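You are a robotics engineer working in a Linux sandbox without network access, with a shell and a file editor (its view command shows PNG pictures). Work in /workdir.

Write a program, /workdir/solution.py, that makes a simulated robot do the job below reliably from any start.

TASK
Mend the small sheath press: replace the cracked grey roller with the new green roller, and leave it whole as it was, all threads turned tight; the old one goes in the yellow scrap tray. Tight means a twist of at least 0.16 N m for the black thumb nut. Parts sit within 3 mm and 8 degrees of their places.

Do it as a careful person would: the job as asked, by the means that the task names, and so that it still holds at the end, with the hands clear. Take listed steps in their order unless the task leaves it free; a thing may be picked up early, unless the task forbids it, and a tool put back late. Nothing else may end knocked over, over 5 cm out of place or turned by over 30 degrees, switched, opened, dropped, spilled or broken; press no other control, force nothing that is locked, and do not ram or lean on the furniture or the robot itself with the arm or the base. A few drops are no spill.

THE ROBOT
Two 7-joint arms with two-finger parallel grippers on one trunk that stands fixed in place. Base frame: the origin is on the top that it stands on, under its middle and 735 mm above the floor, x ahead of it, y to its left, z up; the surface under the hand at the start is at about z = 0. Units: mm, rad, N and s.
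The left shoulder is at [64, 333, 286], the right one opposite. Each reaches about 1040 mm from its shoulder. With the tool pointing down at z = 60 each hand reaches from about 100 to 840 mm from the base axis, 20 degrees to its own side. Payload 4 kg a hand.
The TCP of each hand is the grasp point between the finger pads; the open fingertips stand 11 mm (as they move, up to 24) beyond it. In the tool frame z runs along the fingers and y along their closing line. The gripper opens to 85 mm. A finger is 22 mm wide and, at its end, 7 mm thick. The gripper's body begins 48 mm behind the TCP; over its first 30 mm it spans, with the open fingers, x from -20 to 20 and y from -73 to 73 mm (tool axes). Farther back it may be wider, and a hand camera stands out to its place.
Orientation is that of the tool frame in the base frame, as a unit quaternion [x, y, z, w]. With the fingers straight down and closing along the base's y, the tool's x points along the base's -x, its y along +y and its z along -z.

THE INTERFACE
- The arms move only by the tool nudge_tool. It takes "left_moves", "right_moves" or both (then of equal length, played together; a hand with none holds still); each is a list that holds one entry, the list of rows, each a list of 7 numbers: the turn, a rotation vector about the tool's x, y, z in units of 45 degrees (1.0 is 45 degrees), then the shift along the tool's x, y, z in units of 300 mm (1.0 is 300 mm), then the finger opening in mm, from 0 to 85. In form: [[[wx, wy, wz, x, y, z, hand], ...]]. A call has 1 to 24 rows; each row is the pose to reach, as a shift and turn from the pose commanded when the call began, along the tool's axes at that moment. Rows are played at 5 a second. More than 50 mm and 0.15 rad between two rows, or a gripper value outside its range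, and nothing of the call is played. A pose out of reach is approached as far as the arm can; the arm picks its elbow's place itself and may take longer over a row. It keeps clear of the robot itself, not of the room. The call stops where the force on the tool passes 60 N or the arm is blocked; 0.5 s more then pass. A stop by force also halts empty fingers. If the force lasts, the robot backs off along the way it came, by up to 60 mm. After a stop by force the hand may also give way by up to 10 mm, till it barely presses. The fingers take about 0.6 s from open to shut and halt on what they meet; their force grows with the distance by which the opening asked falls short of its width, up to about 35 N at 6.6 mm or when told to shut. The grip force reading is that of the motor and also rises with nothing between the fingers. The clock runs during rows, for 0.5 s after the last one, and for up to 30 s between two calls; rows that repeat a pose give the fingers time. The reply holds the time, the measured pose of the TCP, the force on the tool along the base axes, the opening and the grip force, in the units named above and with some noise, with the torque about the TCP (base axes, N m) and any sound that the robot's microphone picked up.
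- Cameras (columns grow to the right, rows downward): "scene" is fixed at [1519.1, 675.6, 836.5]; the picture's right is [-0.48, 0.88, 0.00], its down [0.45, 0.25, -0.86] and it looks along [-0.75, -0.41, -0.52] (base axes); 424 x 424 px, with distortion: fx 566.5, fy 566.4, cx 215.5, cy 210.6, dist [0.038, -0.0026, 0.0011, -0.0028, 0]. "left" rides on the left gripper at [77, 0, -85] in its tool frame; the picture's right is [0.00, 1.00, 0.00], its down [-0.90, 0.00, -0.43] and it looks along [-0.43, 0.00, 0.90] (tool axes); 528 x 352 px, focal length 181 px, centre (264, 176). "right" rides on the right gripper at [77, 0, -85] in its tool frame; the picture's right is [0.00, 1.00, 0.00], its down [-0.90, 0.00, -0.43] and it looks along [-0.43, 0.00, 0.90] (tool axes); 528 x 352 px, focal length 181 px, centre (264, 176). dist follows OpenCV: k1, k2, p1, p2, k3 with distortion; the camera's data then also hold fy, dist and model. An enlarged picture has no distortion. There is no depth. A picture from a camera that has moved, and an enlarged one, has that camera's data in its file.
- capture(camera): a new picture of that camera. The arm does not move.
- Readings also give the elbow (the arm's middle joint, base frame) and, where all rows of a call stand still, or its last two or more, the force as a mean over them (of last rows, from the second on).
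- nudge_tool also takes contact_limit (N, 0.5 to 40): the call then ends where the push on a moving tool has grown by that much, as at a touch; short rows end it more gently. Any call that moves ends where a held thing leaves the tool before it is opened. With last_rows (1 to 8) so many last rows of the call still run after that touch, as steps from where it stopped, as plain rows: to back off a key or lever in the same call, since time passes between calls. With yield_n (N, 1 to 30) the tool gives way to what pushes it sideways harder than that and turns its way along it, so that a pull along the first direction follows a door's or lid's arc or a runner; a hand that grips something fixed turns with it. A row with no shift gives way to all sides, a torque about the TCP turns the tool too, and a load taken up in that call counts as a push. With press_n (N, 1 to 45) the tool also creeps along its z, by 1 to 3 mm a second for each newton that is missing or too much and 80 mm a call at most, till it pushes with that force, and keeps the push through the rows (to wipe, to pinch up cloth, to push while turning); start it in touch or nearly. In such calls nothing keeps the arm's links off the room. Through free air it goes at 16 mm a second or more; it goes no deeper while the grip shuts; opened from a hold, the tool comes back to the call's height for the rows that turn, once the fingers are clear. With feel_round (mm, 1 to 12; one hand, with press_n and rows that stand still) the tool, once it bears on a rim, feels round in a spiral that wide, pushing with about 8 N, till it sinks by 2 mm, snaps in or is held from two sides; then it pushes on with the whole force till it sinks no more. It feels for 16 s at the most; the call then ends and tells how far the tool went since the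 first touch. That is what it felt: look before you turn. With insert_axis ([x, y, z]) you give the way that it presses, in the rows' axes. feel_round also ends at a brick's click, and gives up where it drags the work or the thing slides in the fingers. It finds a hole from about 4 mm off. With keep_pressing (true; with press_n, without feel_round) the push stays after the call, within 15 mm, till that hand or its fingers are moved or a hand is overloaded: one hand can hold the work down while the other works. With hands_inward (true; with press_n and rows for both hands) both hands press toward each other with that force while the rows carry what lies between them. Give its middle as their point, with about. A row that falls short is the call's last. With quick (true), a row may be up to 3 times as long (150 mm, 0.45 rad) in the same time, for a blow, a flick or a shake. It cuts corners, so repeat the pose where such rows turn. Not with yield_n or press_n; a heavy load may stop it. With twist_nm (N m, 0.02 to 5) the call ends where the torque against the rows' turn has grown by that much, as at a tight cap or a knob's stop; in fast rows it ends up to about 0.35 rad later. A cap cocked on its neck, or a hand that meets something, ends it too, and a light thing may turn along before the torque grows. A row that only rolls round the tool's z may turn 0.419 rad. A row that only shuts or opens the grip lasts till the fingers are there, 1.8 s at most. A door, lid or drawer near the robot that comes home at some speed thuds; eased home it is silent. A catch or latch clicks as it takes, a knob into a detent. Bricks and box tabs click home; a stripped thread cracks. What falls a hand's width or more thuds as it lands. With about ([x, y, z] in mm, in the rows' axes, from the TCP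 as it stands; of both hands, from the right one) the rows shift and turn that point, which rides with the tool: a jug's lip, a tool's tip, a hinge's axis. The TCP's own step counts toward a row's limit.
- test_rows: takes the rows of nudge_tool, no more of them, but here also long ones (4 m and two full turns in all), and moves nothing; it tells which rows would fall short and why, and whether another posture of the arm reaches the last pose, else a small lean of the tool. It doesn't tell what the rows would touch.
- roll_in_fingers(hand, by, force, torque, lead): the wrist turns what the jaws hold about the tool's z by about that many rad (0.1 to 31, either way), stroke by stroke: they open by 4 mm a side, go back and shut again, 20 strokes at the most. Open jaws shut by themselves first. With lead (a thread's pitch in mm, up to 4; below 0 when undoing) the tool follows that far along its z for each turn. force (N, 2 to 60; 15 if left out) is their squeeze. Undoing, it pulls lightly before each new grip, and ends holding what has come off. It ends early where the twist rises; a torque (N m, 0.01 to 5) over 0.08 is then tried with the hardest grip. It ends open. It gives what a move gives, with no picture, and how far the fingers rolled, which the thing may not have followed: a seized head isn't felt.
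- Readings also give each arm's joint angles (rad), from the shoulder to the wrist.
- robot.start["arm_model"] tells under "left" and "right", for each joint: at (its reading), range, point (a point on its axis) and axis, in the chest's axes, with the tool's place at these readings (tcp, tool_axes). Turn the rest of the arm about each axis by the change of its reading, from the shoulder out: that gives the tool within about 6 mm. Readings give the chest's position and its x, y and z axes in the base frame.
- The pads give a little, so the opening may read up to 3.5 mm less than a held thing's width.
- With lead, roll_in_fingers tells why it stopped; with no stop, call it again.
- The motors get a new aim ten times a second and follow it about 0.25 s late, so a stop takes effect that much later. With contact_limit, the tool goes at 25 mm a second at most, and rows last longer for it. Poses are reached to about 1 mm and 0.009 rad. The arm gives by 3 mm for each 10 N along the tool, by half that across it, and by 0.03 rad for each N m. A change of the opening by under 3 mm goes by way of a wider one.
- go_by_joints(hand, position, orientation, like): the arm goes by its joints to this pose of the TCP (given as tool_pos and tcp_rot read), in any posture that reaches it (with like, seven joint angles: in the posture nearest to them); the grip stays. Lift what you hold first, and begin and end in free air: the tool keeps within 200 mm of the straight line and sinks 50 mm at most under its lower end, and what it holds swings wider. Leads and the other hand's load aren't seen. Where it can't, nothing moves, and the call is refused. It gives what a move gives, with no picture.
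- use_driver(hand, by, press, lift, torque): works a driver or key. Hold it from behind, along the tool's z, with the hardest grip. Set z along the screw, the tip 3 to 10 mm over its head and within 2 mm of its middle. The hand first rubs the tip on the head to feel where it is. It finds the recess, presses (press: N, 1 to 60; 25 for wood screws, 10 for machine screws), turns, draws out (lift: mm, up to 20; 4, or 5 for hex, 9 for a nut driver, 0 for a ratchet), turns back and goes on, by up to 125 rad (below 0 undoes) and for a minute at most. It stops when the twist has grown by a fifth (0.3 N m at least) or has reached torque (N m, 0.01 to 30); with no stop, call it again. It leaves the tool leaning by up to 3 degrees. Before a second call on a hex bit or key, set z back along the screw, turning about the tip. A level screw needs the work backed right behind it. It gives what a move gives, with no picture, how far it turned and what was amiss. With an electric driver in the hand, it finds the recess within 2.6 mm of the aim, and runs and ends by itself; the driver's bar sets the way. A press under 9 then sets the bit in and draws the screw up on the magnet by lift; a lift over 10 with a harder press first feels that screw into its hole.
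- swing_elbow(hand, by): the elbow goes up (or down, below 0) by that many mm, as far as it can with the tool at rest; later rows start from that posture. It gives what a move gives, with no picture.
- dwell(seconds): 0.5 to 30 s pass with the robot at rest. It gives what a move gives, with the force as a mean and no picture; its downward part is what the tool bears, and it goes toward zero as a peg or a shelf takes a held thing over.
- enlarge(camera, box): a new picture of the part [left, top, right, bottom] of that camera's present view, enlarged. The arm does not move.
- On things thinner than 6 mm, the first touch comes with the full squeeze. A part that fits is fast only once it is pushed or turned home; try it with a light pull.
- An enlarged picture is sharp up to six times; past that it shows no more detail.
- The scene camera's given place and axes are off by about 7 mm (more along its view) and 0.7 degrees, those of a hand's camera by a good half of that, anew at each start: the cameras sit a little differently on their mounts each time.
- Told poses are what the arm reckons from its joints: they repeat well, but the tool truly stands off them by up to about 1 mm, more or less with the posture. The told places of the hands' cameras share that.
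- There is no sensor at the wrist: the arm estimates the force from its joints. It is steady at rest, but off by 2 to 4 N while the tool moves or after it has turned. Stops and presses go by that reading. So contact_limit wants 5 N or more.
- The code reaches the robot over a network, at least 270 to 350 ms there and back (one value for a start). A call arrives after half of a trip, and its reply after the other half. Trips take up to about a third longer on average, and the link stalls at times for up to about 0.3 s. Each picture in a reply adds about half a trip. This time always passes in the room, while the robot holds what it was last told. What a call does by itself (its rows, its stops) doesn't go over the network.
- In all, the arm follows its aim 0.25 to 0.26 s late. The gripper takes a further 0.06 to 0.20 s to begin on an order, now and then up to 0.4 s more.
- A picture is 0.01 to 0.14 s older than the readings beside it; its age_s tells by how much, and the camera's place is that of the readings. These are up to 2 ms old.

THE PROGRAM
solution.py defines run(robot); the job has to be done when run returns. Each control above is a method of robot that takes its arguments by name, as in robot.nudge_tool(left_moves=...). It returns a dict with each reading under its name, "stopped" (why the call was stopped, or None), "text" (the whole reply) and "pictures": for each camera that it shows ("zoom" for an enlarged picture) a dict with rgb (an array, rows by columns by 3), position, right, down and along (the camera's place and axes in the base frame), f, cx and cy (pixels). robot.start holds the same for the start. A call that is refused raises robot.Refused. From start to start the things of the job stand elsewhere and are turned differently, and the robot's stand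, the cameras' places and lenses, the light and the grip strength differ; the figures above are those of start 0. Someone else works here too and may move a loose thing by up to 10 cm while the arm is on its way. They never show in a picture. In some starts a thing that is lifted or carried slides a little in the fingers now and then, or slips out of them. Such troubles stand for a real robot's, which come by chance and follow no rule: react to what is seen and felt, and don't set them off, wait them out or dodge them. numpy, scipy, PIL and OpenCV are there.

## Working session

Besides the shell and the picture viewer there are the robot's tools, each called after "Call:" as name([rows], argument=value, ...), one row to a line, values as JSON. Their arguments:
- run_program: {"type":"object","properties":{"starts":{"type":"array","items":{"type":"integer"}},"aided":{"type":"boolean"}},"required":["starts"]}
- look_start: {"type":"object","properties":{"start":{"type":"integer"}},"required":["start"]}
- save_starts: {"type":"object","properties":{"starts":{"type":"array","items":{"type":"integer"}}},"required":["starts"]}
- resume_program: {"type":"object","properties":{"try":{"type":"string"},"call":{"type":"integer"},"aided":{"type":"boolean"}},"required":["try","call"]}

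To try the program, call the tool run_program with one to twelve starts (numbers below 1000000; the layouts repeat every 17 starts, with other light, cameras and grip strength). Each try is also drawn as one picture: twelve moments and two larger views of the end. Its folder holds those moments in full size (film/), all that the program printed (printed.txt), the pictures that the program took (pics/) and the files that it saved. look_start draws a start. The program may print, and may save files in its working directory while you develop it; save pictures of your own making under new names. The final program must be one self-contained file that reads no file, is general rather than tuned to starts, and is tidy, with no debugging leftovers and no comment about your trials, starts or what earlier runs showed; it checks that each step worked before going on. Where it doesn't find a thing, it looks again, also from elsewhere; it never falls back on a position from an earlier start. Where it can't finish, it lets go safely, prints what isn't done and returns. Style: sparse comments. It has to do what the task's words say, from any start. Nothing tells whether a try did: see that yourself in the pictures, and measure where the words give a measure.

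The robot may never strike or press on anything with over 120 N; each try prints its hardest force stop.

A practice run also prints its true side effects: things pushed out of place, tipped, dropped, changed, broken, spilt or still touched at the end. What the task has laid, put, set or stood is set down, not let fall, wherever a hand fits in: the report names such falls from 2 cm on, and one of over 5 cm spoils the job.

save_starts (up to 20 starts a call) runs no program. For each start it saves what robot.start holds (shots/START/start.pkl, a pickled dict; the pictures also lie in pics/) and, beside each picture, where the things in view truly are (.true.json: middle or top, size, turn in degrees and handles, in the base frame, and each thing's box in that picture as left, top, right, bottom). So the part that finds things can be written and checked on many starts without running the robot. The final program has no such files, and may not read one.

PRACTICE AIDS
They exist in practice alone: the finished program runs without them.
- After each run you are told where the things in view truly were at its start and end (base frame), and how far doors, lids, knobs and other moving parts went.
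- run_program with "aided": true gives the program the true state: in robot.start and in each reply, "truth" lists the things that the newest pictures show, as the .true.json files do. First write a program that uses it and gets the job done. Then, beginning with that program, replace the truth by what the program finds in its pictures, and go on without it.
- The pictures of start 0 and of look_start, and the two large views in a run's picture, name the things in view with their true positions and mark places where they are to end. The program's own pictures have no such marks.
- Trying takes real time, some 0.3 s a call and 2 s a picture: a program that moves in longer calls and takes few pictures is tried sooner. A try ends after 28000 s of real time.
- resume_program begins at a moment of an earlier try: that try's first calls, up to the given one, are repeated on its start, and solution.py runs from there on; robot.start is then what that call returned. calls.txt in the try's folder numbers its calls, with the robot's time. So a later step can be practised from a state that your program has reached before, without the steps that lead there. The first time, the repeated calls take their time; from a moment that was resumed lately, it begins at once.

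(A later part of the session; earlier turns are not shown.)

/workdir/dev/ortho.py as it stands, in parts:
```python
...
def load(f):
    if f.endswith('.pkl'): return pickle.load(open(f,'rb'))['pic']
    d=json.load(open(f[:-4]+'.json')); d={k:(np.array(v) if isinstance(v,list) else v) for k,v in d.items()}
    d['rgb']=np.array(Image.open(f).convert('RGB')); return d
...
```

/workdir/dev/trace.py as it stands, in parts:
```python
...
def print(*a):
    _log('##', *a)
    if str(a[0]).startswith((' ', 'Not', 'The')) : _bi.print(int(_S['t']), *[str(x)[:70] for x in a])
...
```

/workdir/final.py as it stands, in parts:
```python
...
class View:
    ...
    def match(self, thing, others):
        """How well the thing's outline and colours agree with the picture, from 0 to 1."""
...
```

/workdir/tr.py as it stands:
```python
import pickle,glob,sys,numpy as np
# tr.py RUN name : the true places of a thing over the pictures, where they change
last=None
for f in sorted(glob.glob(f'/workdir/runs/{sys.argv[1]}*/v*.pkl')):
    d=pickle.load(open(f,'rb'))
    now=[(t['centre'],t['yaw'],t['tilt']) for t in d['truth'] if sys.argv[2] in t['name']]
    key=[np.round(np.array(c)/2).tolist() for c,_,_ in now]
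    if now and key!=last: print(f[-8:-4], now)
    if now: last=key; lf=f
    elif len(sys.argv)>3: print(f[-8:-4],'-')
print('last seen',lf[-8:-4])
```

```bash
cd /workdir; W=210 ./lg 022_start16 933 1000; python3 tr.py 022_start16 spring | cut -c1-200 | tail -40
```

```text
 933.0 334 nudge 12 [694.4 393.3 231.1 90.2 0.2 0.1] F [1.2, -0.3, 0.7] w 84.7 
 933.0 survey 335 top bar True [0.78] [694.3 332.8 16.3 -0. 0. -1.6] true [694.0, 333.0, 17.0] -180.0 tilt 0 (2) err [0.3 -0.2 -0.7] 8.3
 933.0 ## fitting the top bar
 933.0 plan [0. 0. 0.] [22. 0. 20.8 0. 0. -0.] (np.int64(26), 16) 0.0
 945.0 336 nudge 13 [716.4 332.8 96.8 -0.2 0.2 -0.] F [1.3, 1.0, -0.3] w 42.0 
 945.0 track 337 top bar 0.94 [694.1 333.1 16.3 -0. 0.1 -1.5] true [694.0, 333.0, 17.0] -180.0 tilt 0 (2) err [0.1 0.1 -0.7]
 947.4 338 nudge 1 [716.7 333.7 72.9 -0.1 0.2 -0.] F [1.3, -0.4, 0.2] w 42.0 
 950.1 339 nudge 9 {'cl': 10} [716.7 333.6 37.3 -0.1 0.2 -0.] F [-1.2, -1.7, -0.2] w 42.0 
 952.3 340 nudge 1 [716.2 333.5 38. 0. 0. -0.] F [-1.4, -1.1, 2.1] w 26.1 
 954.7 341 nudge 8 {'cl': 12} [716.9 332.9 72.2 -0.1 0.1 -0.] F [0.0, 1.8, -3.2] w 26.1 
 954.7 hold 343 top bar 0.86 [-21.8 0.3 -22.5 0.1 0.1 -0.] true [694.0, 333.0, 51.0] -180.0 tilt 0 (0) err [0.4 0.2 -1.7]
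 959.1 344 nudge 11 [601.6 178.2 228. -0.1 0. 0.1] F [1.5, 3.7, -3.2] w 26.1 
 959.1 hold 346 top bar 0.94 [-22.2 0.1 -21.1 0. -0.2 -0.] true [579.0, 178.0, 208.0] -180.0 tilt 0 (0) err [0.2 -0.1 -0.9]
 959.1 seat 347 [0.4 0.2 -0.]
 962.1 348 nudge 1 [602.4 178.7 226.5 -0.1 0.1 -0.] F [1.7, 3.2, -3.3] w 26.1 
 963.2 349 nudge 1 [601.6 177.9 222.6 -0.1 0.1 -0.] F [1.1, 3.4, -3.2] w 26.1 
 964.2 350 nudge 1 [602.5 178.9 218.5 -0.1 0.1 -0.] F [2.4, 2.2, -2.7] w 26.1 
 965.3 351 nudge 1 [602.5 177.1 214.7 -0.1 0.3 0.3] F [1.3, 3.1, -3.0] w 26.1 
 968.1 352 nudge 9 {'cl': 9} [602.2 178.3 190.3 0.1 0.1 -0.2] F [0.6, -2.6, 4.0] w 26.1 
 970.4 353 nudge 1 [601.9 178.4 190.4 0.1 0. -0.3] F [-0.3, -2.9, 0.8] w 38.3 
 972.4 354 nudge 6 {'cl': 15} [601.7 178.6 213.3 0.1 0.3 0.1] F [0.1, -0.8, -0.4] w 38.3 
 973.6 355 nudge 1 [602. 178.7 248.4 0.1 0.3 0.1] F [-1.6, 1.0, -1.7] w 38.3 
 973.6 ## looking for the top bar
 976.1 356 nudge 4 [580.8 179.6 383.8 0.1 0.1 -0.2] F [-0.8, 3.3, 0.0] w 85.3 
 981.0 358 nudge 12 [579.9 239. 384.7 90.2 0.2 0.] F [-1.8, 0.2, -0.6] w 85.3 
 981.0 survey 359 top bar True [0.8] [579.1 178.4 169.2 0.3 -0. -3.6] true [579.0, 179.0, 169.0] -180.0 tilt 3 (4) err [0.1 -0.6 0.2] 2.9
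 981.0 ## looking for the near block
 989.5 360 nudge 22 [508.9 127.1 279.1 -75. -0.1 -0.2] F [-0.4, 2.7, -0.7] w 85.3 
 991.0 361 nudge 2 [502.3 116.8 270.1 -90.1 -0.2 0.] F [-1.6, 0.9, 0.2] w 85.3 
 996.9 363 nudge 22 [501.6 227.5 269.7 75.3 0.1 -0.3] F [-0.5, 0.7, -0.3] w 85.3 
 998.1 364 nudge 2 [502.1 237.1 269.7 90.2 0.3 0.] F [-2.1, -0.9, 0.6] w 85.3 
 998.1 survey 365 near block True [0.84, 0.8, 0.53] [502.2 178.4 117.7 0.8 -0.6 -3.] true [502.0, 180.0, 139.0] -180.0 tilt 4 (3) err [-0. -0.5 -0.1] 0.9
 998.1 ## looking for the far block
0005 [([658.0, 179.0, 154.0], -180.0, 2), ([502.0, 179.0, 153.0], -180.0, 2)]
0050 [([658.0, 181.0, 153.0], 175.0, 2), ([503.0, 180.0, 153.0], -173.0, 2)]
0109 [([657.0, 181.0, 153.0], 162.0, 3), ([502.0, 179.0, 182.0], -162.0, 1)]
0111 [([657.0, 182.0, 153.0], 162.0, 4), ([486.0, 328.0, 108.0], -162.0, 1)]
0113 [([657.0, 182.0, 153.0], 162.0, 4), ([485.0, 328.0, 68.0], -162.0, 1)]
0119 [([657.0, 182.0, 153.0], 162.0, 4), ([484.0, 328.0, 48.0], -162.0, 0)]
0126 [([658.0, 181.0, 181.0], 162.0, 3), ([484.0, 328.0, 48.0], -162.0, 0)]
0128 [([530.0, 329.0, 107.0], 163.0, 2), ([484.0, 328.0, 48.0], -162.0, 0)]
0130 [([530.0, 330.0, 67.0], 163.0, 2), ([484.0, 328.0, 48.0], -162.0, 0)]
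0136 [([530.0, 328.0, 48.0], 162.0, 0), ([484.0, 328.0, 48.0], -162.0, 0)]
0211 [([530.0, 328.0, 48.0], 162.0, 0), ([485.0, 328.0, 82.0], -162.0, 0)]
0213 [([530.0, 328.0, 48.0], 162.0, 0), ([508.0, 178.0, 182.0], -162.0, 8)]
0227 [([530.0, 328.0, 48.0], 162.0, 0), ([503.0, 175.0, 153.0], -168.0, 6)]
0236 [([529.0, 328.0, 83.0], 162.0, 0), ([503.0, 175.0, 153.0], -168.0, 6)]
0238 [([653.0, 179.0, 183.0], 162.0, 7), ([503.0, 175.0, 153.0], -168.0, 6)]
0239 [([653.0, 179.0, 182.0], 162.0, 7), ([503.0, 175.0, 153.0], -168.0, 6)]
0252 [([658.0, 175.0, 153.0], 178.0, 6), ([503.0, 175.0, 153.0], -170.0, 6)]
0254 [([658.0, 175.0, 153.0], 178.0, 6), ([502.0, 175.0, 153.0], -169.0, 6)]
0261 [([658.0, 175.0, 153.0], 178.0, 6), ([503.0, 175.0, 153.0], -167.0, 6)]
0262 [([658.0, 175.0, 153.0], 178.0, 6), ([502.0, 175.0, 153.0], -168.0, 6)]
0275 [([658.0, 175.0, 153.0], -179.0, 6), ([503.0, 175.0, 153.0], -165.0, 6)]
0286 [([658.0, 175.0, 153.0], -175.0, 6), ([502.0, 175.0, 153.0], -163.0, 6)]
0297 [([658.0, 175.0, 153.0], -172.0, 6), ([503.0, 175.0, 153.0], -162.0, 6)]
0318 [([658.0, 174.0, 153.0], -167.0, 6), ([502.0, 182.0, 153.0], -161.0, 6)]
0357 [([658.0, 175.0, 153.0], -166.0, 5), ([502.0, 182.0, 153.0], -161.0, 4)]
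0394 [([658.0, 175.0, 154.0], -166.0, 4), ([502.0, 181.0, 154.0], -161.0, 3)]
0419 [([658.0, 179.0, 153.0], -167.0, 3), ([502.0, 181.0, 153.0], -162.0, 3)]
0435 [([665.0, 179.0, 155.0], -179.0, 13), ([502.0, 179.0, 154.0], -144.0, 0)]
0459 [([662.0, 179.0, 157.0], -179.0, 2), ([502.0, 180.0, 153.0], -144.0, 2)]
0479 [([658.0, 178.0, 153.0], -178.0, 0), ([503.0, 179.0, 153.0], -143.0, 0)]
0501 [([658.0, 176.0, 153.0], -167.0, 3), ([502.0, 176.0, 153.0], -155.0, 3)]
0525 [([658.0, 176.0, 153.0], -168.0, 3), ([503.0, 176.0, 153.0], -154.0, 3)]
last seen 0577
```

```bash
cd /workdir; W=210 ./lg 022_start8 1333 1420 | grep -a 'nudge' 
```

```text
 1333.8 415 nudge 2 [657. 118.6 269.9 -90. 0.1 0.2] F [-1.8, 0.0, -1.8] w 84.9 
 1344.1 417 nudge 12 [663.4 177.7 217.5 -1. 2.8 0.7] F [-1.2, 0.6, -1.1] w 48.8 
 1345.9 419 nudge 1 [663.2 178.3 193.3 -1.1 2.6 0.8] F [-0.9, -0.5, -1.3] w 48.8 
 1348.6 420 nudge 9 {'cl': 10} [661.7 178.2 157.5 -1.1 2.6 0.8] F [-0.8, 1.4, -0.5] w 48.8 
 1350.4 421 nudge 1 [661.7 178.2 158. -0.9 2.8 0.8] F [-0.3, 2.5, -0.2] w 32.4 
 1352.5 422 nudge 6 {'cl': 20} [651. 177.8 158.6 -0.4 -17.8 0.3] F [-4.0, -0.8, 7.0] w 32.0 
 1353.9 423 nudge 3 {'cl': 20} [655.1 177.5 158.2 -0.3 -10.1 0.3] F [-1.1, -0.2, 3.2] w 32.0 
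 1355.4 424 nudge 1 [655.4 178.4 153.6 -0.2 -10. 0.1] F [0.3, 0.6, -0.5] w 44.4 
 1357.3 425 nudge 5 {'cl': 15} [651.3 177.9 179.2 -0.2 -10.1 0.1] F [-1.0, -0.4, -1.1] w 44.4 
 1358.4 426 nudge 1 [648.8 178. 212.8 -0.2 -10. 0.1] F [0.0, -0.3, -0.2] w 44.4 
 1361.8 427 nudge 12 [657.9 236.5 271.3 89.9 -0.1 0.1] F [-1.5, 0.2, -0.5] w 84.9 
 1367.7 429 nudge 22 [658.3 127.8 271.2 -75.2 0. -0.2] F [0.3, 0.9, 1.4] w 84.9 
 1369.0 430 nudge 2 [658. 117.4 271.1 -90.4 -0. -0.2] F [0.2, -0.1, -0.2] w 84.9 
 1377.9 432 nudge 4 [565.7 120.5 383. -90.3 -0.8 3.6] F [0.5, -1.0, -0.8] w 84.9 
 1383.9 434 nudge 22 [578.8 226.8 383. 74.8 -0. -0.3] F [-1.2, 0.7, 0.3] w 84.9 
 1385.2 435 nudge 2 [580.6 237.4 382.9 90. -0.2 0.3] F [-0.5, -1.6, 0.5] w 84.9 
 1391.2 437 nudge 12 [666.2 179.5 216.8 -1.5 5.8 -1.5] F [-0.9, -1.7, 0.2] w 48.1 
 1392.9 439 nudge 1 [665.7 180.5 193.2 -1.5 5.6 -1.6] F [1.3, 0.5, 1.2] w 48.1 
 1396.3 440 nudge 9 {'cl': 10} [661.2 179.7 158.5 -1.5 5.6 -1.6] F [1.6, -0.4, 0.5] w 48.1 
 1397.8 441 nudge 1 [661.4 179.7 158.8 -1.1 5.6 -1.4] F [1.2, -1.3, 1.0] w 32.0 
 1399.8 442 nudge 5 {'cl': 20} [651.9 177.7 156.3 0.1 -12.9 -0.1] F [-2.8, 2.0, 6.5] w 32.0 
 1401.4 443 nudge 3 {'cl': 20} [656.6 177.8 156.1 -0.2 -5. -0.1] F [-2.7, 0.5, 2.8] w 32.0 
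 1403.2 444 nudge 1 [656.6 178. 154.9 -0.2 -5.2 -0.1] F [-0.3, 2.3, -0.6] w 44.4 
 1405.1 445 nudge 5 {'cl': 15} [654.8 178.3 179.3 -0.2 -5.2 -0.1] F [1.1, -2.2, 0.5] w 44.4 
 1406.3 446 nudge 1 [652.8 178. 214.9 -0.1 -5. 0.] F [0.2, -1.6, 1.7] w 44.4 
 1409.6 447 nudge 12 [657.8 117.6 269.8 -90.2 -0.1 0.2] F [0.3, -0.8, 1.0] w 84.9 
 1415.5 449 nudge 22 [657.9 228. 270. 75. 0.1 0.1] F [-1.1, -0.3, 1.4] w 84.9 
 1417.0 450 nudge 2 [658.4 238.4 269.6 89.8 0.1 0.2] F [-1.1, -1.7, 0.4] w 84.9 
```

```bash
cd /workdir; W=210 ./lg 022_start4 1500 1860 | grep -a -v nudge | cut -c1-200; python3 tr.py 022_start4 spring | cut -c1-200 | tail -12
```

```text
 1504.7 survey 452 near nut True [0.86, 0.46, 0.24] [465.1 178.9 182.4 138.2 -0.2 0.] true [465.0, 179.0, 182.0] 40.0 tilt 0 (0) err [0.1 -0.1 0.4] 1.0
 1504.7 ## tightening the far nut
 1504.7 plan [-120. 0. 0.] [0. 0. 18.5 0. 0. -0.] (np.float64(29.5), 16) 0.0
 1509.6 track 454 far nut 0.83 [695. 179.1 183.8 117.5 -0. -0.] true [695.0, 179.0, 183.0] 26.0 tilt 0 (0) err [-0. 0.1 0.8]
 1542.6 457 roll_ 0 {'by': 16.0, 'lead': 1.25, 'torque': 0.3} [695.6 178.8 200.8 -15.7 -0.1 0.6] F [0.9, -0.6, -0.5] w 44.4 the twist at the wrist rose to the torque asked for fingers rolled: 4.259 st
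 1548.4 ## looking for the far nut
 1555.5 survey 465 far nut True [0.86, 0.41, 0.2] [695.1 179.2 182.5 -162.5 0.4 -0.] true [695.0, 179.0, 182.0] 141.0 tilt 0 (0) err [0.1 0.2 0.5] 0.9
 1555.5 ## looking for the near nut
 1564.6 survey 469 near nut True [0.89] [465. 178.9 182.4 -132. 0.1 0.] true [465.0, 179.0, 182.0] 40.0 tilt 0 (0) err [-0. -0.1 0.4] 0.7
 1564.6 ## looking for the far nut
 1576.0 survey 473 far nut True [0.89, 0.36, 0.23] [695.2 179. 182.6 -22.5 -0.2 0.] true [695.0, 179.0, 182.0] 141.0 tilt 0 (0) err [0.2 0. 0.6] 1.0
 1576.0 ## looking for the top bar
 1587.0 survey 477 top bar True [0.9, 0.86] [580.1 179.7 168.4 0. -0.3 -5.2] true [580.0, 179.0, 169.0] 180.0 tilt 3 (5) err [0.1 0.7 -0.6] 2.4
 1587.0 ## looking for the near block
 1598.5 survey 482 near block True [0.81, 0.79, 0.59] [502.7 182.9 117.8 -0.4 -0.7 4.4] true [502.0, 180.0, 138.0] 180.0 tilt 3 (4) err [0.5 1.3 0.9] 0.9
 1598.5 ## looking for the far block
 1613.7 survey 488 far block True [0.87, 0.85, 0.8] [658. 179.3 117.8 -0.7 0.2 -2.8] true [658.0, 180.0, 138.0] 180.0 tilt 3 (3) err [0.1 0.3 1.] 1.0
 1613.7 ## looking for the green roller
 1628.9 survey 494 green roller True [0.84, 0.6] [580.5 178.3 107.9 0.1 0. -0.] true [580.0, 178.0, 108.0] 180.0 tilt 12 (0) err [0.5 0.3 -0.1] 2.1
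 1628.9 ## looking for the scrap tray
 1638.6 survey 498 scrap tray True [0.7, 0.41, 0.37] [264.9 168.7 12. 0. 0.5 0.3] true [265.0, 168.0, 27.0] 180.0 tilt 0 (1) err [0. 0.7 -0.] 10.8
 1638.6 ## looking for the grey roller
 1657.1 survey 502 grey roller True [0.84, 0.65] [264.5 162.2 36. 89.9 -0.1 0.2] true [264.0, 162.0, 36.0] -90.0 tilt 8 (0) err [0.5 0.2 -0.] 2.1
 1657.1 ## straightening the near block
 1657.1 plan [0. 0. 0.] [0. 0. 38.2 0. 0. -0.] (np.float64(31.8), 16) 0.0
 1662.7 track 504 near block 0.83 [502.7 182.9 117.8 -0.4 -0.7 4.4] true [502.0, 180.0, 138.0] 180.0 tilt 3 (4) err [0.5 1.3 0.9]
 1687.4 survey 517 near block True [0.84, 0.82, 0.59] [503.2 178.6 117.7 0.3 -0.7 -3.1] true [503.0, 179.0, 138.0] 180.0 tilt 3 (3) err [-0.1 0.8 0.9] 0.9
 1687.4 ## looking for the top bar
 1695.8 survey 521 top bar True [0.9, 0.81] [581. 179.6 167.7 -0.1 -0.1 -4.2] true [581.0, 179.0, 168.0] 180.0 tilt 3 (4) err [0. 0.6 -0.3] 3.0
 1695.8 ## tightening the near nut
 1695.8 plan [130. 0. 0.] [0. 0. 18.5 0. 0. -0.] (np.float64(29.5), 16) 0.0
 1702.5 track 523 near nut 0.87 [465.2 179. 182.9 -132. 0.1 -0.2] true [465.0, 179.0, 182.0] 40.0 tilt 0 (0) err [0.2 0. 0.9]
 1719.7 526 roll_ 0 {'by': 16.0, 'lead': 1.25, 'torque': 0.3} [465.3 178.8 201.8 -8.5 -0.1 0.] F [-1.2, 2.0, 0.9] w 44.0 the twist at the wrist rose to the torque asked for fingers rolled: 0.035 strok
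 1725.6 ## looking for the near nut
 1731.1 survey 534 near nut True [0.89, 0.37, 0.17] [465. 179.1 182.5 138. -0.4 -0.] true [465.0, 179.0, 182.0] 39.0 tilt 0 (0) err [0. 0.1 0.5] 1.0
 1731.1 ## tightening the far nut
 1731.1 plan [20. 0. 0.] [0. 0. 18.5 0. 0. -0.] (np.float64(29.5), 16) 0.0
 1736.1 track 536 far nut 0.81 [695.1 179. 182.9 -22.5 -0.3 -0.] true [695.0, 179.0, 182.0] 141.0 tilt 0 (0) err [0.1 -0. 0.9]
 1753.2 539 roll_ 0 {'by': 16.0, 'lead': 1.25, 'torque': 0.3} [694.3 179. 201.9 -8. -0. -0.1] F [-1.4, -0.4, 0.3] w 44.8 the twist at the wrist rose to the torque asked for fingers rolled: 0.035 strok
 1759.6 ## looking for the far nut
 1765.1 survey 547 far nut True [0.83, 0.19, 0.12] [695. 179.2 182.9 -152.5 0.1 -0.] true [695.0, 179.0, 182.0] 141.0 tilt 0 (0) err [0. 0.2 0.9] 0.9
 1765.1 ## looking for the near nut
 1773.7 survey 551 near nut True [0.88, 0.36, 0.16] [465.2 179.1 182.3 -132. 0.2 -0.] true [465.0, 179.0, 182.0] 39.0 tilt 0 (0) err [0.2 0.1 0.3] 0.8
 1773.7 ## looking for the far nut
 1782.0 survey 555 far nut True [0.84, 0.35, 0.2] [695.1 179. 182.7 107.5 0.3 0.] true [695.0, 179.0, 182.0] 141.0 tilt 0 (0) err [0.1 -0. 0.7] 1.0
 1782.0 ## looking for the top bar
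 1790.6 survey 559 top bar True [0.91, 0.83] [580.6 180. 168.8 -0. 0.3 -3.9] true [580.0, 179.0, 168.0] -180.0 tilt 3 (4) err [0.6 1. 0.8] 2.9
 1790.6 ## looking for the near block
 1807.7 survey 565 near block True [0.83, 0.82, 0.78] [502.9 179.4 117.5 -0.6 -0.7 -1.7] true [503.0, 180.0, 138.0] 180.0 tilt 3 (2) err [-0.3 0.1 0.7] 1.0
 1807.7 ## looking for the far block
 1817.9 survey 570 far block True [0.82, 0.81, 0.73] [658.1 179.7 118.4 -0.9 0.1 -1.6] true [658.0, 180.0, 138.0] 180.0 tilt 3 (2) err [0.1 0.3 1.6] 0.8
 1817.9 ## looking for the green roller
 1827.8 survey 575 green roller True [0.83, 0.82] [580.6 178.7 107.8 0.1 0.1 -0.] true [580.0, 179.0, 108.0] 180.0 tilt 12 (0) err [0.6 -0.3 -0.2] 1.6
 1827.8 ## looking for the scrap tray
 1837.2 survey 579 scrap tray True [0.62, 0.61, 0.5] [264.7 169.2 12.2 0.1 -0.4 -0.1] true [265.0, 168.0, 27.0] 180.0 tilt 0 (0) err [-0.5 1.2 0.2] 10.3
 1837.2 ## looking for the grey roller
 1855.0 survey 583 grey roller True [0.84, 0.83, 0.56] [264.6 162.3 35.9 89.9 -0.1 0.2] true [264.0, 162.0, 36.0] -90.0 tilt 8 (0) err [0.6 0.3 -0.1] 2.3
 1859.1 ## The press is mended.
 1859.1 cpu 119.79065884
0252 [([658.0, 179.0, 153.0], 165.0, 0), ([503.0, 180.0, 153.0], -140.0, 1)]
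0254 [([658.0, 176.0, 153.0], 166.0, 3), ([503.0, 176.0, 153.0], -140.0, 3)]
0265 [([665.0, 178.0, 155.0], -167.0, 12), ([496.0, 177.0, 154.0], -155.0, 12)]
0280 [([665.0, 178.0, 155.0], -160.0, 12), ([495.0, 178.0, 155.0], -157.0, 12)]
0306 [([665.0, 178.0, 155.0], -157.0, 12), ([503.0, 178.0, 153.0], -157.0, 1)]
0325 [([658.0, 179.0, 153.0], -158.0, 2), ([503.0, 180.0, 153.0], -158.0, 2)]
0356 [([658.0, 181.0, 153.0], -159.0, 4), ([502.0, 181.0, 153.0], -155.0, 3)]
0381 [([659.0, 180.0, 153.0], -171.0, 3), ([502.0, 181.0, 153.0], -152.0, 3)]
0397 [([658.0, 181.0, 153.0], -176.0, 4), ([503.0, 181.0, 153.0], -147.0, 3)]
0425 [([659.0, 181.0, 153.0], -176.0, 2), ([502.0, 180.0, 153.0], -148.0, 2)]
0450 [([658.0, 181.0, 153.0], -177.0, 3), ([503.0, 181.0, 153.0], -149.0, 3)]
last seen 0583
```

```bash
cd /workdir; for r in runs/022_*; do echo $r; python3 tr.py $(basename $r) spring | tail -2 | head -1 | cut -c1-200; python3 - <<E
import pickle,glob
fs=sorted(glob.glob('$r/v*.pkl'))
for f in fs[::-1]:
    d=pickle.load(open(f,'rb'))
    t=[(x['name'][:8],x['centre'],x['tilt']) for x in d['truth'] if 'spring' in x['name'] or 'block' in x['name']]
    if len(t)==4: print('   ',f[-8:-4],t); break
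E
done
```

```text
runs/022_start10
0437 [([658.0, 176.0, 153.0], -106.0, 3), ([501.0, 176.0, 153.0], 128.0, 3)]
    0489 [('brass be', [657.0, 177.0, 138.0], 3), ('red rubb', [658.0, 176.0, 153.0], 3), ('brass be', [502.0, 177.0, 138.0], 3), ('red rubb', [501.0, 176.0, 153.0], 3)]
runs/022_start11
0415 [([657.0, 176.0, 153.0], -150.0, 3), ([501.0, 176.0, 153.0], 165.0, 3)]
    0467 [('brass be', [657.0, 177.0, 138.0], 3), ('red rubb', [657.0, 176.0, 153.0], 3), ('brass be', [502.0, 177.0, 138.0], 3), ('red rubb', [501.0, 176.0, 153.0], 3)]
runs/022_start12
0388 [([658.0, 181.0, 153.0], 151.0, 2), ([502.0, 181.0, 153.0], -161.0, 3)]
    0440 [('brass be', [658.0, 179.0, 138.0], 3), ('red rubb', [658.0, 181.0, 153.0], 3), ('brass be', [502.0, 179.0, 138.0], 3), ('red rubb', [502.0, 181.0, 153.0], 3)]
runs/022_start13
0311 [([658.0, 176.0, 153.0], -175.0, 4), ([502.0, 176.0, 153.0], -169.0, 4)]
    0454 [('brass be', [658.0, 178.0, 138.0], 2), ('red rubb', [658.0, 177.0, 153.0], 3), ('brass be', [502.0, 178.0, 138.0], 3), ('red rubb', [502.0, 176.0, 153.0], 3)]
runs/022_start14
0420 [([659.0, 181.0, 153.0], -129.0, 3), ([503.0, 181.0, 153.0], -162.0, 3)]
    0459 [('brass be', [658.0, 180.0, 138.0], 3), ('red rubb', [659.0, 181.0, 153.0], 3), ('brass be', [503.0, 180.0, 138.0], 3), ('red rubb', [503.0, 181.0, 153.0], 3)]
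runs/022_start15
0431 [([658.0, 181.0, 153.0], 139.0, 3), ([502.0, 181.0, 153.0], -126.0, 3)]
    0469 [('brass be', [658.0, 180.0, 138.0], 3), ('red rubb', [658.0, 181.0, 153.0], 3), ('brass be', [502.0, 180.0, 138.0], 3), ('red rubb', [502.0, 181.0, 153.0], 3)]
runs/022_start16
0525 [([658.0, 176.0, 153.0], -168.0, 3), ([503.0, 176.0, 153.0], -154.0, 3)]
    0577 [('brass be', [658.0, 177.0, 138.0], 4), ('red rubb', [658.0, 176.0, 153.0], 4), ('brass be', [503.0, 177.0, 138.0], 4), ('red rubb', [503.0, 176.0, 153.0], 4)]
runs/022_start2
0469 [([502.0, 176.0, 153.0], -162.0, 2)]
    0467 [('brass be', [658.0, 177.0, 138.0], 2), ('red rubb', [658.0, 176.0, 153.0], 2), ('brass be', [502.0, 178.0, 138.0], 2), ('red rubb', [502.0, 176.0, 153.0], 2)]
runs/022_start4
0450 [([658.0, 181.0, 153.0], -177.0, 3), ([503.0, 181.0, 153.0], -149.0, 3)]
    0583 [('brass be', [658.0, 180.0, 138.0], 3), ('red rubb', [658.0, 181.0, 153.0], 3), ('brass be', [503.0, 180.0, 138.0], 3), ('red rubb', [503.0, 181.0, 153.0], 3)]
runs/022_start8
0471 [([658.0, 181.0, 153.0], 164.0, 3), ([502.0, 181.0, 153.0], -162.0, 3)]
    0547 [('brass be', [658.0, 179.0, 138.0], 4), ('red rubb', [658.0, 181.0, 153.0], 4), ('brass be', [502.0, 180.0, 138.0], 4), ('red rubb', [502.0, 181.0, 153.0], 4)]
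```

```bash
cd /workdir; cat > dev/ser.py <<'E'
import pickle,glob,sys,re
run,a,b=sys.argv[1],int(sys.argv[2]),int(sys.argv[3])
d0=glob.glob(f'/workdir/runs/{run}*')[0]
T={}
for l in open(d0+'/log.txt',errors='ignore'):
    m=re.match(r'\s*([\d.]+)\s+(\d+) ',l)
    if m: T[int(m[2])]=float(m[1])
for f in sorted(glob.glob(d0+'/v*.pkl')):
    k=int(f[-8:-4])
    if not a<=k<=b: continue
    d=pickle.load(open(f,'rb'))
    t=sorted([(x['centre'][0]>580,x['centre'][2],' '.join(f'{v:g}' for v in x['centre']),x['tilt']) for x in d['truth'] if any(n in x['name'] for n in sys.argv[4:] or ['spring','block','bar'])])
    print(k,T.get(max([j for j in T if j<=k],default=0)),' | '.join(f'{c} t{tl}' for _,_,c,tl in t))
E
python3 dev/ser.py 022_start4 440 600; W=210 ./lg 022_start4 1660 1680; python3 -c "
import pickle;d=pickle.load(open('runs/022_start4/v0565.pkl','rb'));[print(t) for t in d['truth']]"
```

```text
440 1465.4 503 179 138 t2 | 502 180 153 t2 | 580 179 168 t2 | 658 180 138 t2 | 659 181 153 t2
450 1500.8 502 180 138 t3 | 503 181 153 t3 | 580 179 168 t3 | 658 180 138 t3 | 658 181 153 t3
452 1504.7 502 180 138 t3 | 503 181 153 t3 | 580 179 168 t3 | 658 180 138 t3 | 658 181 153 t3
454 1509.6 502 180 138 t3 | 503 181 153 t3 | 580 179 168 t3 | 658 180 138 t3 | 658 181 153 t3
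463 1550.5 502 180 138 t3 | 503 181 153 t3 | 580 179 169 t3 | 658 180 138 t3 | 658 181 153 t3
465 1555.5 502 180 138 t3 | 503 181 153 t3 | 580 179 169 t3 | 658 180 138 t3 | 658 181 153 t3
467 1559.7 502 180 138 t3 | 503 181 153 t3 | 580 179 169 t3 | 658 180 138 t3 | 658 181 153 t3
469 1564.6 502 180 138 t3 | 503 181 153 t3 | 580 179 169 t3 | 658 180 138 t3 | 658 181 153 t3
471 1571.0 502 180 138 t3 | 503 181 153 t3 | 580 179 169 t3 | 658 180 138 t3 | 658 181 153 t3
473 1576.0 502 180 138 t3 | 503 181 153 t3 | 580 179 169 t3 | 658 180 138 t3 | 658 181 153 t3
475 1581.9 502 180 138 t3 | 503 181 153 t3 | 580 179 169 t3 | 658 180 138 t3 | 658 181 153 t3
477 1587.0 502 180 138 t3 | 503 181 153 t3 | 580 179 169 t3 | 658 180 138 t3 | 658 181 153 t3
479 1591.3 502 180 138 t3 | 503 181 153 t3 | 580 179 169 t3 | 658 180 138 t3 | 658 181 153 t3
482 1598.5 502 180 138 t3 | 503 181 153 t3 | 580 179 169 t3 | 658 180 138 t3 | 658 181 153 t3
485 1606.4 502 180 138 t3 | 503 181 153 t3 | 580 179 169 t3 | 658 180 138 t3 | 658 181 153 t3
488 1613.7 502 180 138 t3 | 503 181 153 t3 | 580 179 169 t3 | 658 180 138 t3 | 658 181 153 t3
491 1621.8 502 180 138 t3 | 503 181 153 t3 | 580 179 169 t3 | 658 180 138 t3 | 658 181 153 t3
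494 1628.9 502 180 138 t3 | 503 181 153 t3 | 580 179 169 t3 | 658 180 138 t3 | 658 181 153 t3
496 1634.8 502 180 138 t3 | 503 181 153 t3 | 580 179 169 t3 | 658 180 138 t3 | 658 181 153 t3
498 1638.6 502 180 138 t3 | 503 181 153 t3 | 580 179 169 t3 | 658 180 138 t3 | 658 181 153 t3
500 1653.1 502 180 138 t3 | 503 181 153 t3 | 580 179 169 t3 | 658 180 138 t3 | 658 181 153 t3
502 1657.1 502 180 138 t3 | 503 181 153 t3 | 580 179 169 t3 | 658 180 138 t3 | 658 181 153 t3
504 1662.7 502 180 138 t3 | 503 181 153 t3 | 580 179 169 t3 | 658 180 138 t3 | 658 181 153 t3
514 1680.2 503 179 138 t3 | 503 181 153 t3 | 658 180 138 t3 | 658 181 153 t3 | 581 179 168 t3
517 1687.4 503 179 138 t3 | 503 181 153 t3 | 658 180 138 t3 | 658 181 153 t3 | 581 179 168 t3
519 1690.7 503 179 138 t3 | 503 181 153 t3 | 658 180 138 t3 | 658 181 153 t3 | 581 179 168 t3
521 1695.8 503 179 138 t3 | 503 181 153 t3 | 658 180 138 t3 | 658 181 153 t3 | 581 179 168 t3
523 1702.5 503 179 138 t3 | 503 181 153 t3 | 658 180 138 t3 | 658 181 153 t3 | 581 179 168 t3
532 1727.2 502 180 138 t3 | 503 181 153 t3 | 658 180 138 t3 | 658 181 153 t3 | 581 179 168 t3
534 1731.1 502 180 138 t3 | 503 181 153 t3 | 658 180 138 t3 | 658 181 153 t3 | 581 179 168 t3
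536 1736.1 502 180 138 t3 | 503 181 153 t3 | 658 180 138 t3 | 658 181 153 t3 | 581 179 168 t3
545 1761.2 503 180 138 t3 | 503 181 153 t3 | 580 179 168 t3 | 658 180 138 t3 | 658 181 153 t3
547 1765.1 503 180 138 t3 | 503 181 153 t3 | 580 179 168 t3 | 658 180 138 t3 | 658 181 153 t3
549 1769.7 503 180 138 t3 | 503 181 153 t3 | 580 179 168 t3 | 658 180 138 t3 | 658 181 153 t3
551 1773.7 503 180 138 t3 | 503 181 153 t3 | 580 179 168 t3 | 658 180 138 t3 | 658 181 153 t3
553 1778.1 503 180 138 t3 | 503 181 153 t3 | 580 179 168 t3 | 658 180 138 t3 | 658 181 153 t3
555 1782.0 503 180 138 t3 | 503 181 153 t3 | 580 179 168 t3 | 658 180 138 t3 | 658 181 153 t3
557 1786.8 503 180 138 t3 | 503 181 153 t3 | 580 179 168 t3 | 658 180 138 t3 | 658 181 153 t3
559 1790.6 503 180 138 t3 | 503 181 153 t3 | 580 179 168 t3 | 658 180 138 t3 | 658 181 153 t3
562 1800.5 503 180 138 t3 | 503 181 153 t3 | 580 179 168 t3 | 658 180 138 t3 | 658 181 153 t3
565 1807.7 503 180 138 t3 | 503 181 153 t3 | 580 179 168 t3 | 658 180 138 t3 | 658 181 153 t3
567 1810.8 503 180 138 t3 | 503 181 153 t3 | 580 179 168 t3 | 658 180 138 t3 | 658 181 153 t3
570 1817.9 503 180 138 t3 | 503 181 153 t3 | 580 179 168 t3 | 658 180 138 t3 | 658 181 153 t3
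572 1820.5 503 180 138 t3 | 503 181 153 t3 | 580 179 168 t3 | 658 180 138 t3 | 658 181 153 t3
575 1827.8 503 180 138 t3 | 503 181 153 t3 | 580 179 168 t3 | 658 180 138 t3 | 658 181 153 t3
577 1833.2 503 180 138 t3 | 503 181 153 t3 | 580 179 168 t3 | 658 180 138 t3 | 658 181 153 t3
579 1837.2 503 180 138 t3 | 503 181 153 t3 | 580 179 168 t3 | 658 180 138 t3 | 658 181 153 t3
581 1850.9 503 180 138 t3 | 503 181 153 t3 | 580 179 168 t3 | 658 180 138 t3 | 658 181 153 t3
583 1855.0 503 180 138 t3 | 503 181 153 t3 | 580 179 168 t3 | 658 180 138 t3 | 658 181 153 t3
 1662.7 503 nudge 12 [502.7 181.5 216.2 -0.2 0.3 0.1] F [-1.0, 0.3, -1.2] w 48.4 
 1662.7 track 504 near block 0.83 [502.7 182.9 117.8 -0.4 -0.7 4.4] true [502.0, 180.0, 138.0] 180.0 tilt 3 (4) err [0.5 1.3 0.9]
 1664.5 505 nudge 1 [501.8 181.6 191.1 -0.3 0.2 0.2] F [-0.5, 0.6, -0.4] w 48.4 
 1667.1 506 nudge 9 {'cl': 10} [502.2 181.4 155.8 -0.3 0.2 0.2] F [0.0, -0.3, 1.4] w 48.4 
 1669.1 507 nudge 1 [502.2 179.9 156.6 -0.5 0.2 -0.] F [-0.5, -2.9, 0.5] w 32.5 
 1670.5 508 nudge 3 {'cl': 20} [504.8 179.5 156.7 0. 7.8 0.1] F [-4.2, 1.2, 0.9] w 32.0 
 1672.0 509 nudge 3 {'cl': 20} [501.4 178.9 156.9 0.1 0.3 -0.1] F [2.9, 1.7, 0.4] w 32.0 
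 1673.2 510 nudge 1 [501.2 179. 156.1 0.1 0.3 0.] F [2.4, 1.1, -0.4] w 44.4 
 1675.1 511 nudge 5 {'cl': 15} [501.4 178.8 180.7 0.1 0.3 0.] F [0.1, 0.1, -1.2] w 44.4 
 1677.0 512 nudge 1 [501.5 178.6 214.4 0.1 0.1 -0.1] F [0.2, -0.5, -0.9] w 44.4 
{'name': 'green roller', 'centre': [580.0, 179.0, 108.0], 'size': [167.0, 40.0, 40.0], 'yaw': 180.0, 'tilt': 12, 'foot_top_z': [84.0, 131.0]}
{'name': 'brass bearing block', 'centre': [658.0, 180.0, 138.0], 'size': [21.0, 32.0, 42.0], 'yaw': 180.0, 'tilt': 3, 'foot_top_z': [117.0, 160.0]}
{'name': 'red rubber spring', 'centre': [658.0, 181.0, 153.0], 'size': [22.0, 21.0, 20.0], 'yaw': -179.0, 'tilt': 3, 'foot_top_z': [143.0, 164.0]}
{'name': 'brass bearing block', 'centre': [503.0, 180.0, 138.0], 'size': [21.0, 32.0, 42.0], 'yaw': 180.0, 'tilt': 3, 'foot_top_z': [117.0, 160.0]}
{'name': 'red rubber spring', 'centre': [503.0, 181.0, 153.0], 'size': [22.0, 21.0, 20.0], 'yaw': -150.0, 'tilt': 3, 'foot_top_z': [143.0, 164.0]}
{'name': 'top bar', 'centre': [580.0, 179.0, 168.0], 'size': [264.0, 26.0, 10.0], 'yaw': -180.0, 'tilt': 3, 'foot_top_z': [163.0, 174.0]}
{'name': 'black thumb nut', 'centre': [695.0, 179.0, 182.0], 'size': [30.0, 30.0, 16.0], 'yaw': 141.0, 'tilt': 0, 'foot_top_z': [174.0, 190.0]}
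{'name': 'black thumb nut', 'centre': [465.0, 179.0, 182.0], 'size': [30.0, 30.0, 16.0], 'yaw': 39.0, 'tilt': 0, 'foot_top_z': [174.0, 190.0]}
{'name': 'cracked grey roller', 'centre': [264.0, 162.0, 36.0], 'size': [167.0, 40.0, 40.0], 'yaw': -90.0, 'tilt': 8, 'foot_top_z': [13.0, 59.0]}
{'name': 'mangle scrap', 'top': [265.0, 168.0, 16.0], 'size': [184.0, 214.0], 'yaw': 180.0}
{'name': 'small sheath press crank', 'centre': [567.0, 180.0, 69.0], 'moves': 'turns', 'axis': [-1.0, 0.0, 0.0], 'pivot': [580.0, 179.0, 68.0], 'now': 602.1, 'shut_open': [0.0, 360.0]}
{'name': 'small sheath press', 'centre': [580.0, 191.0, 98.0], 'size': [252.0, 125.0, 172.0], 'yaw': 180.0, 'tilt': 0, 'foot_top_z': [12.0, 184.0]}
{'name': 'repair work board', 'centre': [565.0, 211.0, 17.0], 'size': [800.0, 335.0, 34.0], 'yaw': 180.0, 'tilt': 0, 'foot_top_z': [0.0, 34.0]}
{'name': 'yellow scrap tray', 'centre': [265.0, 168.0, 27.0], 'size': [190.0, 220.0, 30.0], 'yaw': 180.0, 'tilt': 0, 'foot_top_z': [12.0, 42.0]}
{'name': 'sheath press leaflet', 'centre': [696.0, -119.0, 133.0], 'size': [420.0, 193.0, 265.0], 'yaw': 173.0, 'tilt': 0, 'foot_top_z': [0.0, 265.0]}
```

```bash
cd /workdir; python3 dev/ser.py 022_start4 0 60 | head -20;  python3 dev/ser.py 022_start16 0 60 | head -20; python3 - <<'E'
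import json,glob
for f in sorted(glob.glob('shots/*/pics/*left*.true.json')+glob.glob('shots/*/pics/*scene*.true.json'))[:6]:
    d=json.load(open(f))
    d=d if isinstance(d,list) else d.get('things',d)
    print(f,[(x['name'][:6],x['centre'],x['yaw'],x['tilt']) for x in d if any(n in x['name'] for n in ['spring','block','bar','nut'])])
E
for r in 4 8 16 2; do python3 - <<E
import pickle,glob
fs=sorted(glob.glob('runs/022_start$r/v*.pkl'))
for f in (fs[5],fs[-10]):
    d=pickle.load(open(f,'rb')); print([(x['centre'],x['yaw']) for x in d['truth'] if 'nut' in x['name']])
E
done; grep -a 'torque' runs/022_start4/log.txt | cut -c1-420
```

```text
5 14.3 502 179 138 t3 | 502 180 153 t3 | 580 179 168 t3 | 658 179 138 t3 | 657 180 153 t3
6 14.3 502 179 138 t3 | 502 180 153 t3 | 580 179 168 t3 | 658 179 138 t3 | 657 180 153 t3
9 18.1 502 179 138 t3 | 502 180 153 t3 | 580 179 168 t3 | 658 179 138 t3 | 657 180 153 t3
10 18.1 502 179 138 t3 | 502 180 153 t3 | 580 179 168 t3 | 658 179 138 t3 | 657 180 153 t3
11 18.1 502 179 138 t3 | 502 180 153 t3 | 580 179 168 t3 | 658 179 138 t3 | 657 180 153 t3
12 18.1 502 179 138 t3 | 502 180 153 t3 | 580 179 168 t3 | 658 179 138 t3 | 657 180 153 t3
14 31.6 502 179 138 t3 | 502 180 153 t3 | 580 179 168 t3 | 658 179 138 t3 | 657 180 153 t3
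17 39.7 502 179 138 t3 | 502 180 153 t3 | 580 179 168 t3 | 658 179 138 t3 | 657 180 153 t3
19 44.2 502 179 138 t3 | 502 180 153 t3 | 580 179 168 t3 | 658 179 138 t3 | 657 180 153 t3
21 46.3 502 179 138 t3 | 502 180 153 t3 | 580 179 168 t3 | 658 179 138 t3 | 657 180 153 t3
23 49.1 502 179 138 t3 | 502 180 153 t3 | 580 179 168 t3 | 658 179 138 t3 | 657 180 153 t3
25 54.8 502 179 138 t3 | 502 180 153 t3 | 580 179 168 t3 | 658 179 138 t3 | 657 180 153 t3
26 54.8 502 179 138 t3 | 502 180 153 t3 | 580 179 168 t3 | 658 179 138 t3 | 657 180 153 t3
28 62.1 502 179 138 t3 | 502 180 153 t3 | 580 179 168 t3 | 658 179 138 t3 | 657 180 153 t3
30 71.6 502 179 138 t3 | 502 180 153 t3 | 580 179 168 t3 | 658 179 138 t3 | 657 180 153 t3
31 71.6 502 179 138 t3 | 502 180 153 t3 | 580 179 168 t3 | 658 179 138 t3 | 657 180 153 t3
33 80.2 502 179 138 t3 | 502 180 153 t3 | 580 179 168 t3 | 658 179 138 t3 | 657 180 153 t3
35 90.5 502 179 138 t3 | 502 180 153 t3 | 580 179 168 t3 | 658 179 138 t3 | 657 180 153 t3
46 304.1 502 179 138 t1 | 503 180 153 t1 | 580 179 168 t1 | 658 179 138 t1 | 657 180 153 t1
50 313.6 502 179 138 t1 | 503 180 153 t1 | 580 179 168 t1 | 658 179 138 t1 | 657 180 153 t1
5 14.4 502 179 138 t2 | 502 179 153 t2 | 580 179 168 t2 | 658 179 139 t2 | 658 179 154 t2
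6 14.4 502 179 138 t2 | 502 179 153 t2 | 580 179 168 t2 | 658 179 139 t2 | 658 179 154 t2
9 18.0 502 179 138 t2 | 502 179 153 t2 | 580 179 168 t2 | 658 179 139 t2 | 658 179 154 t2
10 18.0 502 179 138 t2 | 502 179 153 t2 | 580 179 168 t2 | 658 179 139 t2 | 658 179 154 t2
11 18.0 502 179 138 t2 | 502 179 153 t2 | 580 179 168 t2 | 658 179 139 t2 | 658 179 154 t2
12 18.0 502 179 138 t2 | 502 179 153 t2 | 580 179 168 t2 | 658 179 139 t2 | 658 179 154 t2
14 31.4 502 179 138 t2 | 502 179 153 t2 | 580 179 168 t2 | 658 179 139 t2 | 658 179 154 t2
17 38.5 502 179 138 t2 | 502 179 153 t2 | 580 179 168 t2 | 658 179 139 t2 | 658 179 154 t2
19 42.3 502 179 138 t2 | 502 179 153 t2 | 580 179 168 t2 | 658 179 139 t2 | 658 179 154 t2
21 44.6 502 179 138 t2 | 502 179 153 t2 | 580 179 168 t2 | 658 179 139 t2 | 658 179 154 t2
23 47.6 502 179 138 t2 | 502 179 153 t2 | 580 179 168 t2 | 658 179 139 t2 | 658 179 154 t2
25 53.7 502 179 138 t2 | 502 179 153 t2 | 580 179 168 t2 | 658 179 139 t2 | 658 179 154 t2
26 53.7 502 179 138 t2 | 502 179 153 t2 | 580 179 168 t2 | 658 179 139 t2 | 658 179 154 t2
28 60.9 502 179 138 t2 | 502 179 153 t2 | 580 179 168 t2 | 658 179 139 t2 | 658 179 154 t2
30 69.3 502 179 138 t2 | 502 179 153 t2 | 580 179 168 t2 | 658 179 139 t2 | 658 179 154 t2
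31 69.3 502 179 138 t2 | 502 179 153 t2 | 580 179 168 t2 | 658 179 139 t2 | 658 179 154 t2
32 69.3 502 179 138 t2 | 502 179 153 t2 | 580 179 168 t2 | 658 179 139 t2 | 658 179 154 t2
33 69.3 502 179 138 t2 | 502 179 153 t2 | 580 179 168 t2 | 658 179 139 t2 | 658 179 154 t2
34 69.3 502 179 138 t2 | 502 179 153 t2 | 580 179 168 t2 | 658 179 139 t2 | 658 179 154 t2
35 69.3 502 179 138 t2 | 502 179 153 t2 | 580 179 168 t2 | 658 179 139 t2 | 658 179 154 t2
shots/0/pics/000_left.true.json [('brass ', [658.0, 179.0, 138.0], -180.0, 3), ('red ru', [658.0, 180.0, 153.0], -180.0, 3), ('brass ', [502.0, 179.0, 138.0], -180.0, 3), ('red ru', [502.0, 180.0, 153.0], 180.0, 3), ('top ba', [580.0, 179.0, 168.0], 180.0, 3), ('black ', [695.0, 179.0, 182.0], -180.0, 0), ('black ', [465.0, 179.0, 182.0], -180.0, 0)]
shots/0/pics/000_scene.true.json [('brass ', [658.0, 179.0, 138.0], -180.0, 3), ('red ru', [658.0, 180.0, 153.0], -180.0, 3), ('brass ', [502.0, 179.0, 138.0], -180.0, 3), ('red ru', [502.0, 180.0, 153.0], 180.0, 3), ('top ba', [580.0, 179.0, 168.0], 180.0, 3), ('black ', [695.0, 179.0, 182.0], -180.0, 0), ('black ', [465.0, 179.0, 182.0], -180.0, 0)]
shots/1/pics/000_left.true.json [('brass ', [658.0, 179.0, 139.0], -180.0, 2), ('red ru', [658.0, 179.0, 153.0], 180.0, 2), ('brass ', [502.0, 179.0, 138.0], 180.0, 2), ('red ru', [502.0, 179.0, 153.0], -180.0, 2), ('top ba', [580.0, 179.0, 168.0], 180.0, 2), ('black ', [695.0, 179.0, 182.0], -180.0, 0), ('black ', [465.0, 179.0, 182.0], -180.0, 0)]
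shots/1/pics/000_scene.true.json [('brass ', [658.0, 179.0, 139.0], -180.0, 2), ('red ru', [658.0, 179.0, 153.0], 180.0, 2), ('brass ', [502.0, 179.0, 138.0], 180.0, 2), ('red ru', [502.0, 179.0, 153.0], -180.0, 2), ('top ba', [580.0, 179.0, 168.0], 180.0, 2), ('black ', [695.0, 179.0, 182.0], -180.0, 0), ('black ', [465.0, 179.0, 182.0], -180.0, 0)]
shots/10/pics/000_left.true.json [('brass ', [658.0, 179.0, 138.0], 180.0, 3), ('red ru', [658.0, 180.0, 153.0], 180.0, 3), ('brass ', [502.0, 179.0, 138.0], 180.0, 3), ('red ru', [502.0, 180.0, 153.0], 180.0, 3), ('top ba', [580.0, 179.0, 168.0], -180.0, 3), ('black ', [695.0, 179.0, 182.0], -180.0, 0), ('black ', [465.0, 179.0, 182.0], -180.0, 0)]
shots/10/pics/000_scene.true.json [('brass ', [658.0, 179.0, 138.0], 180.0, 3), ('red ru', [658.0, 180.0, 153.0], 180.0, 3), ('brass ', [502.0, 179.0, 138.0], 180.0, 3), ('red ru', [502.0, 180.0, 153.0], 180.0, 3), ('top ba', [580.0, 179.0, 168.0], -180.0, 3), ('black ', [695.0, 179.0, 182.0], -180.0, 0), ('black ', [465.0, 179.0, 182.0], -180.0, 0)]
[([695.0, 179.0, 182.0], -180.0), ([465.0, 179.0, 182.0], -180.0)]
[([695.0, 179.0, 182.0], 141.0), ([465.0, 179.0, 182.0], 39.0)]
[([695.0, 179.0, 182.0], -180.0), ([465.0, 179.0, 182.0], -180.0)]
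[([695.0, 178.0, 182.0], 138.0), ([465.0, 178.0, 182.0], 41.0)]
[([695.0, 179.0, 182.0], -180.0), ([465.0, 179.0, 182.0], -180.0)]
[([695.0, 178.0, 182.0], 142.0), ([465.0, 178.0, 182.0], 41.0)]
[([695.0, 179.0, 182.0], -180.0), ([465.0, 179.0, 182.0], -180.0)]
[([695.0, 178.0, 182.0], 144.0), ([465.0, 179.0, 182.0], 43.0)]
 1489.2   443 roll_ 0 {'by': 16.0, 'lead': 1.25, 'torque': 0.3} [465.4 178.4 201.2 174.7   0.5  -0.1] F [-3.2, 1.7, 0.4] w 44.0 q [-0.3 -1.2  0.7  1.2  2.3] the twist at the wrist rose to the torque asked for fingers rolled: 3.526 strokes: 3 stopped: the twist at the wrist rose to the torque asked for
 1542.6   457 roll_ 0 {'by': 16.0, 'lead': 1.25, 'torque': 0.3} [695.6 178.8 200.8 -15.7  -0.1   0.6] F [0.9, -0.6, -0.5] w 44.4 q [ 0.2 -0.2  0.2  1.5 -0. ] the twist at the wrist rose to the torque asked for fingers rolled: 4.259 strokes: 4 stopped: the twist at the wrist rose to the torque asked for
 1719.7   526 roll_ 0 {'by': 16.0, 'lead': 1.25, 'torque': 0.3} [465.3 178.8 201.8  -8.5  -0.1   0. ] F [-1.2, 2.0, 0.9] w 44.0 q [ 0.4  0.   0.   1.  -0.2] the twist at the wrist rose to the torque asked for fingers rolled: 0.035 strokes: 2 stopped: the twist at the wrist rose to the torque asked for
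 1753.2   539 roll_ 0 {'by': 16.0, 'lead': 1.25, 'torque': 0.3} [694.3 179.  201.9  -8.   -0.   -0.1] F [-1.4, -0.4, 0.3] w 44.8 q [ 0.2  0.1 -0.   1.5 -0.1] the twist at the wrist rose to the torque asked for fingers rolled: 0.035 strokes: 2 stopped: the twist at the wrist rose to the torque asked for
```

```bash
cd /workdir; cat mkresume.py; cat dev/sub.py; tail -5 runs/022_start16/calls.txt | cut -c1-200; W=200 ./lg 022_start16 1790 1900 | tail -12;  python3 dev/ser.py 022_start16 430 600 | awk '{k=$0; sub(/^[0-9]+ [0-9.]+ /,"",k); if (k!=l) print; l=k}'
```

```text
# mkresume.py RUN PKL [extra code]  -> dev/resume.py
import sys,pickle,glob,json,numpy as np
run,k=sys.argv[1],int(sys.argv[2])
d=pickle.load(open(glob.glob(f'/workdir/runs/{run}*/v{k:04d}.pkl')[0],'rb'))
am=pickle.load(open(sorted(glob.glob('/workdir/shots/*/start.pkl'))[0],'rb'))['arm_model']
L=lambda a: None if a is None else np.array(a).tolist()
am=json.loads(json.dumps(am,default=L))
D=json.loads(json.dumps({k:d[k] for k in ('mount','white','press','parts','threaded','tight','laid','bare','hints','held','hold')},default=L))
open('/workdir/dev/resume.py','w').write(f'''
_D={D!r}
_AM={am!r}
def _ready(self,fitted):
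    self.robot.start.setdefault('arm_model',_AM)
    self.arm=Arm(self.robot,'left',self.robot.start)
    View.mount=np.array(_D['mount']); View.white=np.array(_D['white'])
    self.press=Thing(PRESS,np.array(_D['press']))
    self.facing=(self.press.pose@DOWN)[:3,:3]
    for b,bare in zip(self.blocks,_D['bare']):
        if bare: b.shapes=Block.bare
    for n,a,b in zip(self.nuts,_D['threaded'],_D['tight']): n.threaded,n.tight=a,b
    self.laid_in_tray=_D['laid']
    for p in self.parts:
        p.hint=_D['hints'][p.name]
        if _D['parts'].get(p.name) is not None: p.pose=np.array(_D['parts'][p.name]); p.sure=True
        if p.name==_D['held']: self.held,self.hold,self.girth=p,np.array(_D['hold']),self.arm.width; self.arm.opening=0
    {sys.argv[3] if len(sys.argv)>3 else ''}
Repair.get_ready=_ready
''')
def sub(p,*pairs):
    p='/workdir/src/'+p if '/' not in p else p
    s=open(p).read()
    for a,b in zip(pairs[::2],pairs[1::2]):
        assert s.count(a)==1,(p,a,s.count(a))
        s=s.replace(a,b)
    open(p,'w').write(s)
574 1767.7 s nudge_tool
575 1768.1 s enlarge
576 1771.5 s nudge_tool
577 1771.9 s enlarge
578 1775.6 s nudge_tool
435 1273.7 503 179 139 t0 | 502 179 154 t0 | 580 178 170 t1 | 661 179 140 t13 | 665 179 155 t13
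459 1325.4 503 179 138 t2 | 502 180 153 t2 | 660 179 141 t8 | 662 179 157 t2 | 581 179 170 t2
479 1371.5 503 179 138 t0 | 503 179 153 t0 | 658 178 138 t0 | 658 178 153 t0 | 581 178 168 t0
501 1567.5 503 177 138 t3 | 502 176 153 t3 | 580 178 168 t3 | 658 177 138 t3 | 658 176 153 t3
525 1628.8 503 177 138 t3 | 503 176 153 t3 | 580 178 168 t3 | 658 177 138 t3 | 658 176 153 t3
538 1665.8 503 177 138 t4 | 503 176 153 t4 | 580 178 168 t4 | 658 177 138 t4 | 658 176 153 t4
```

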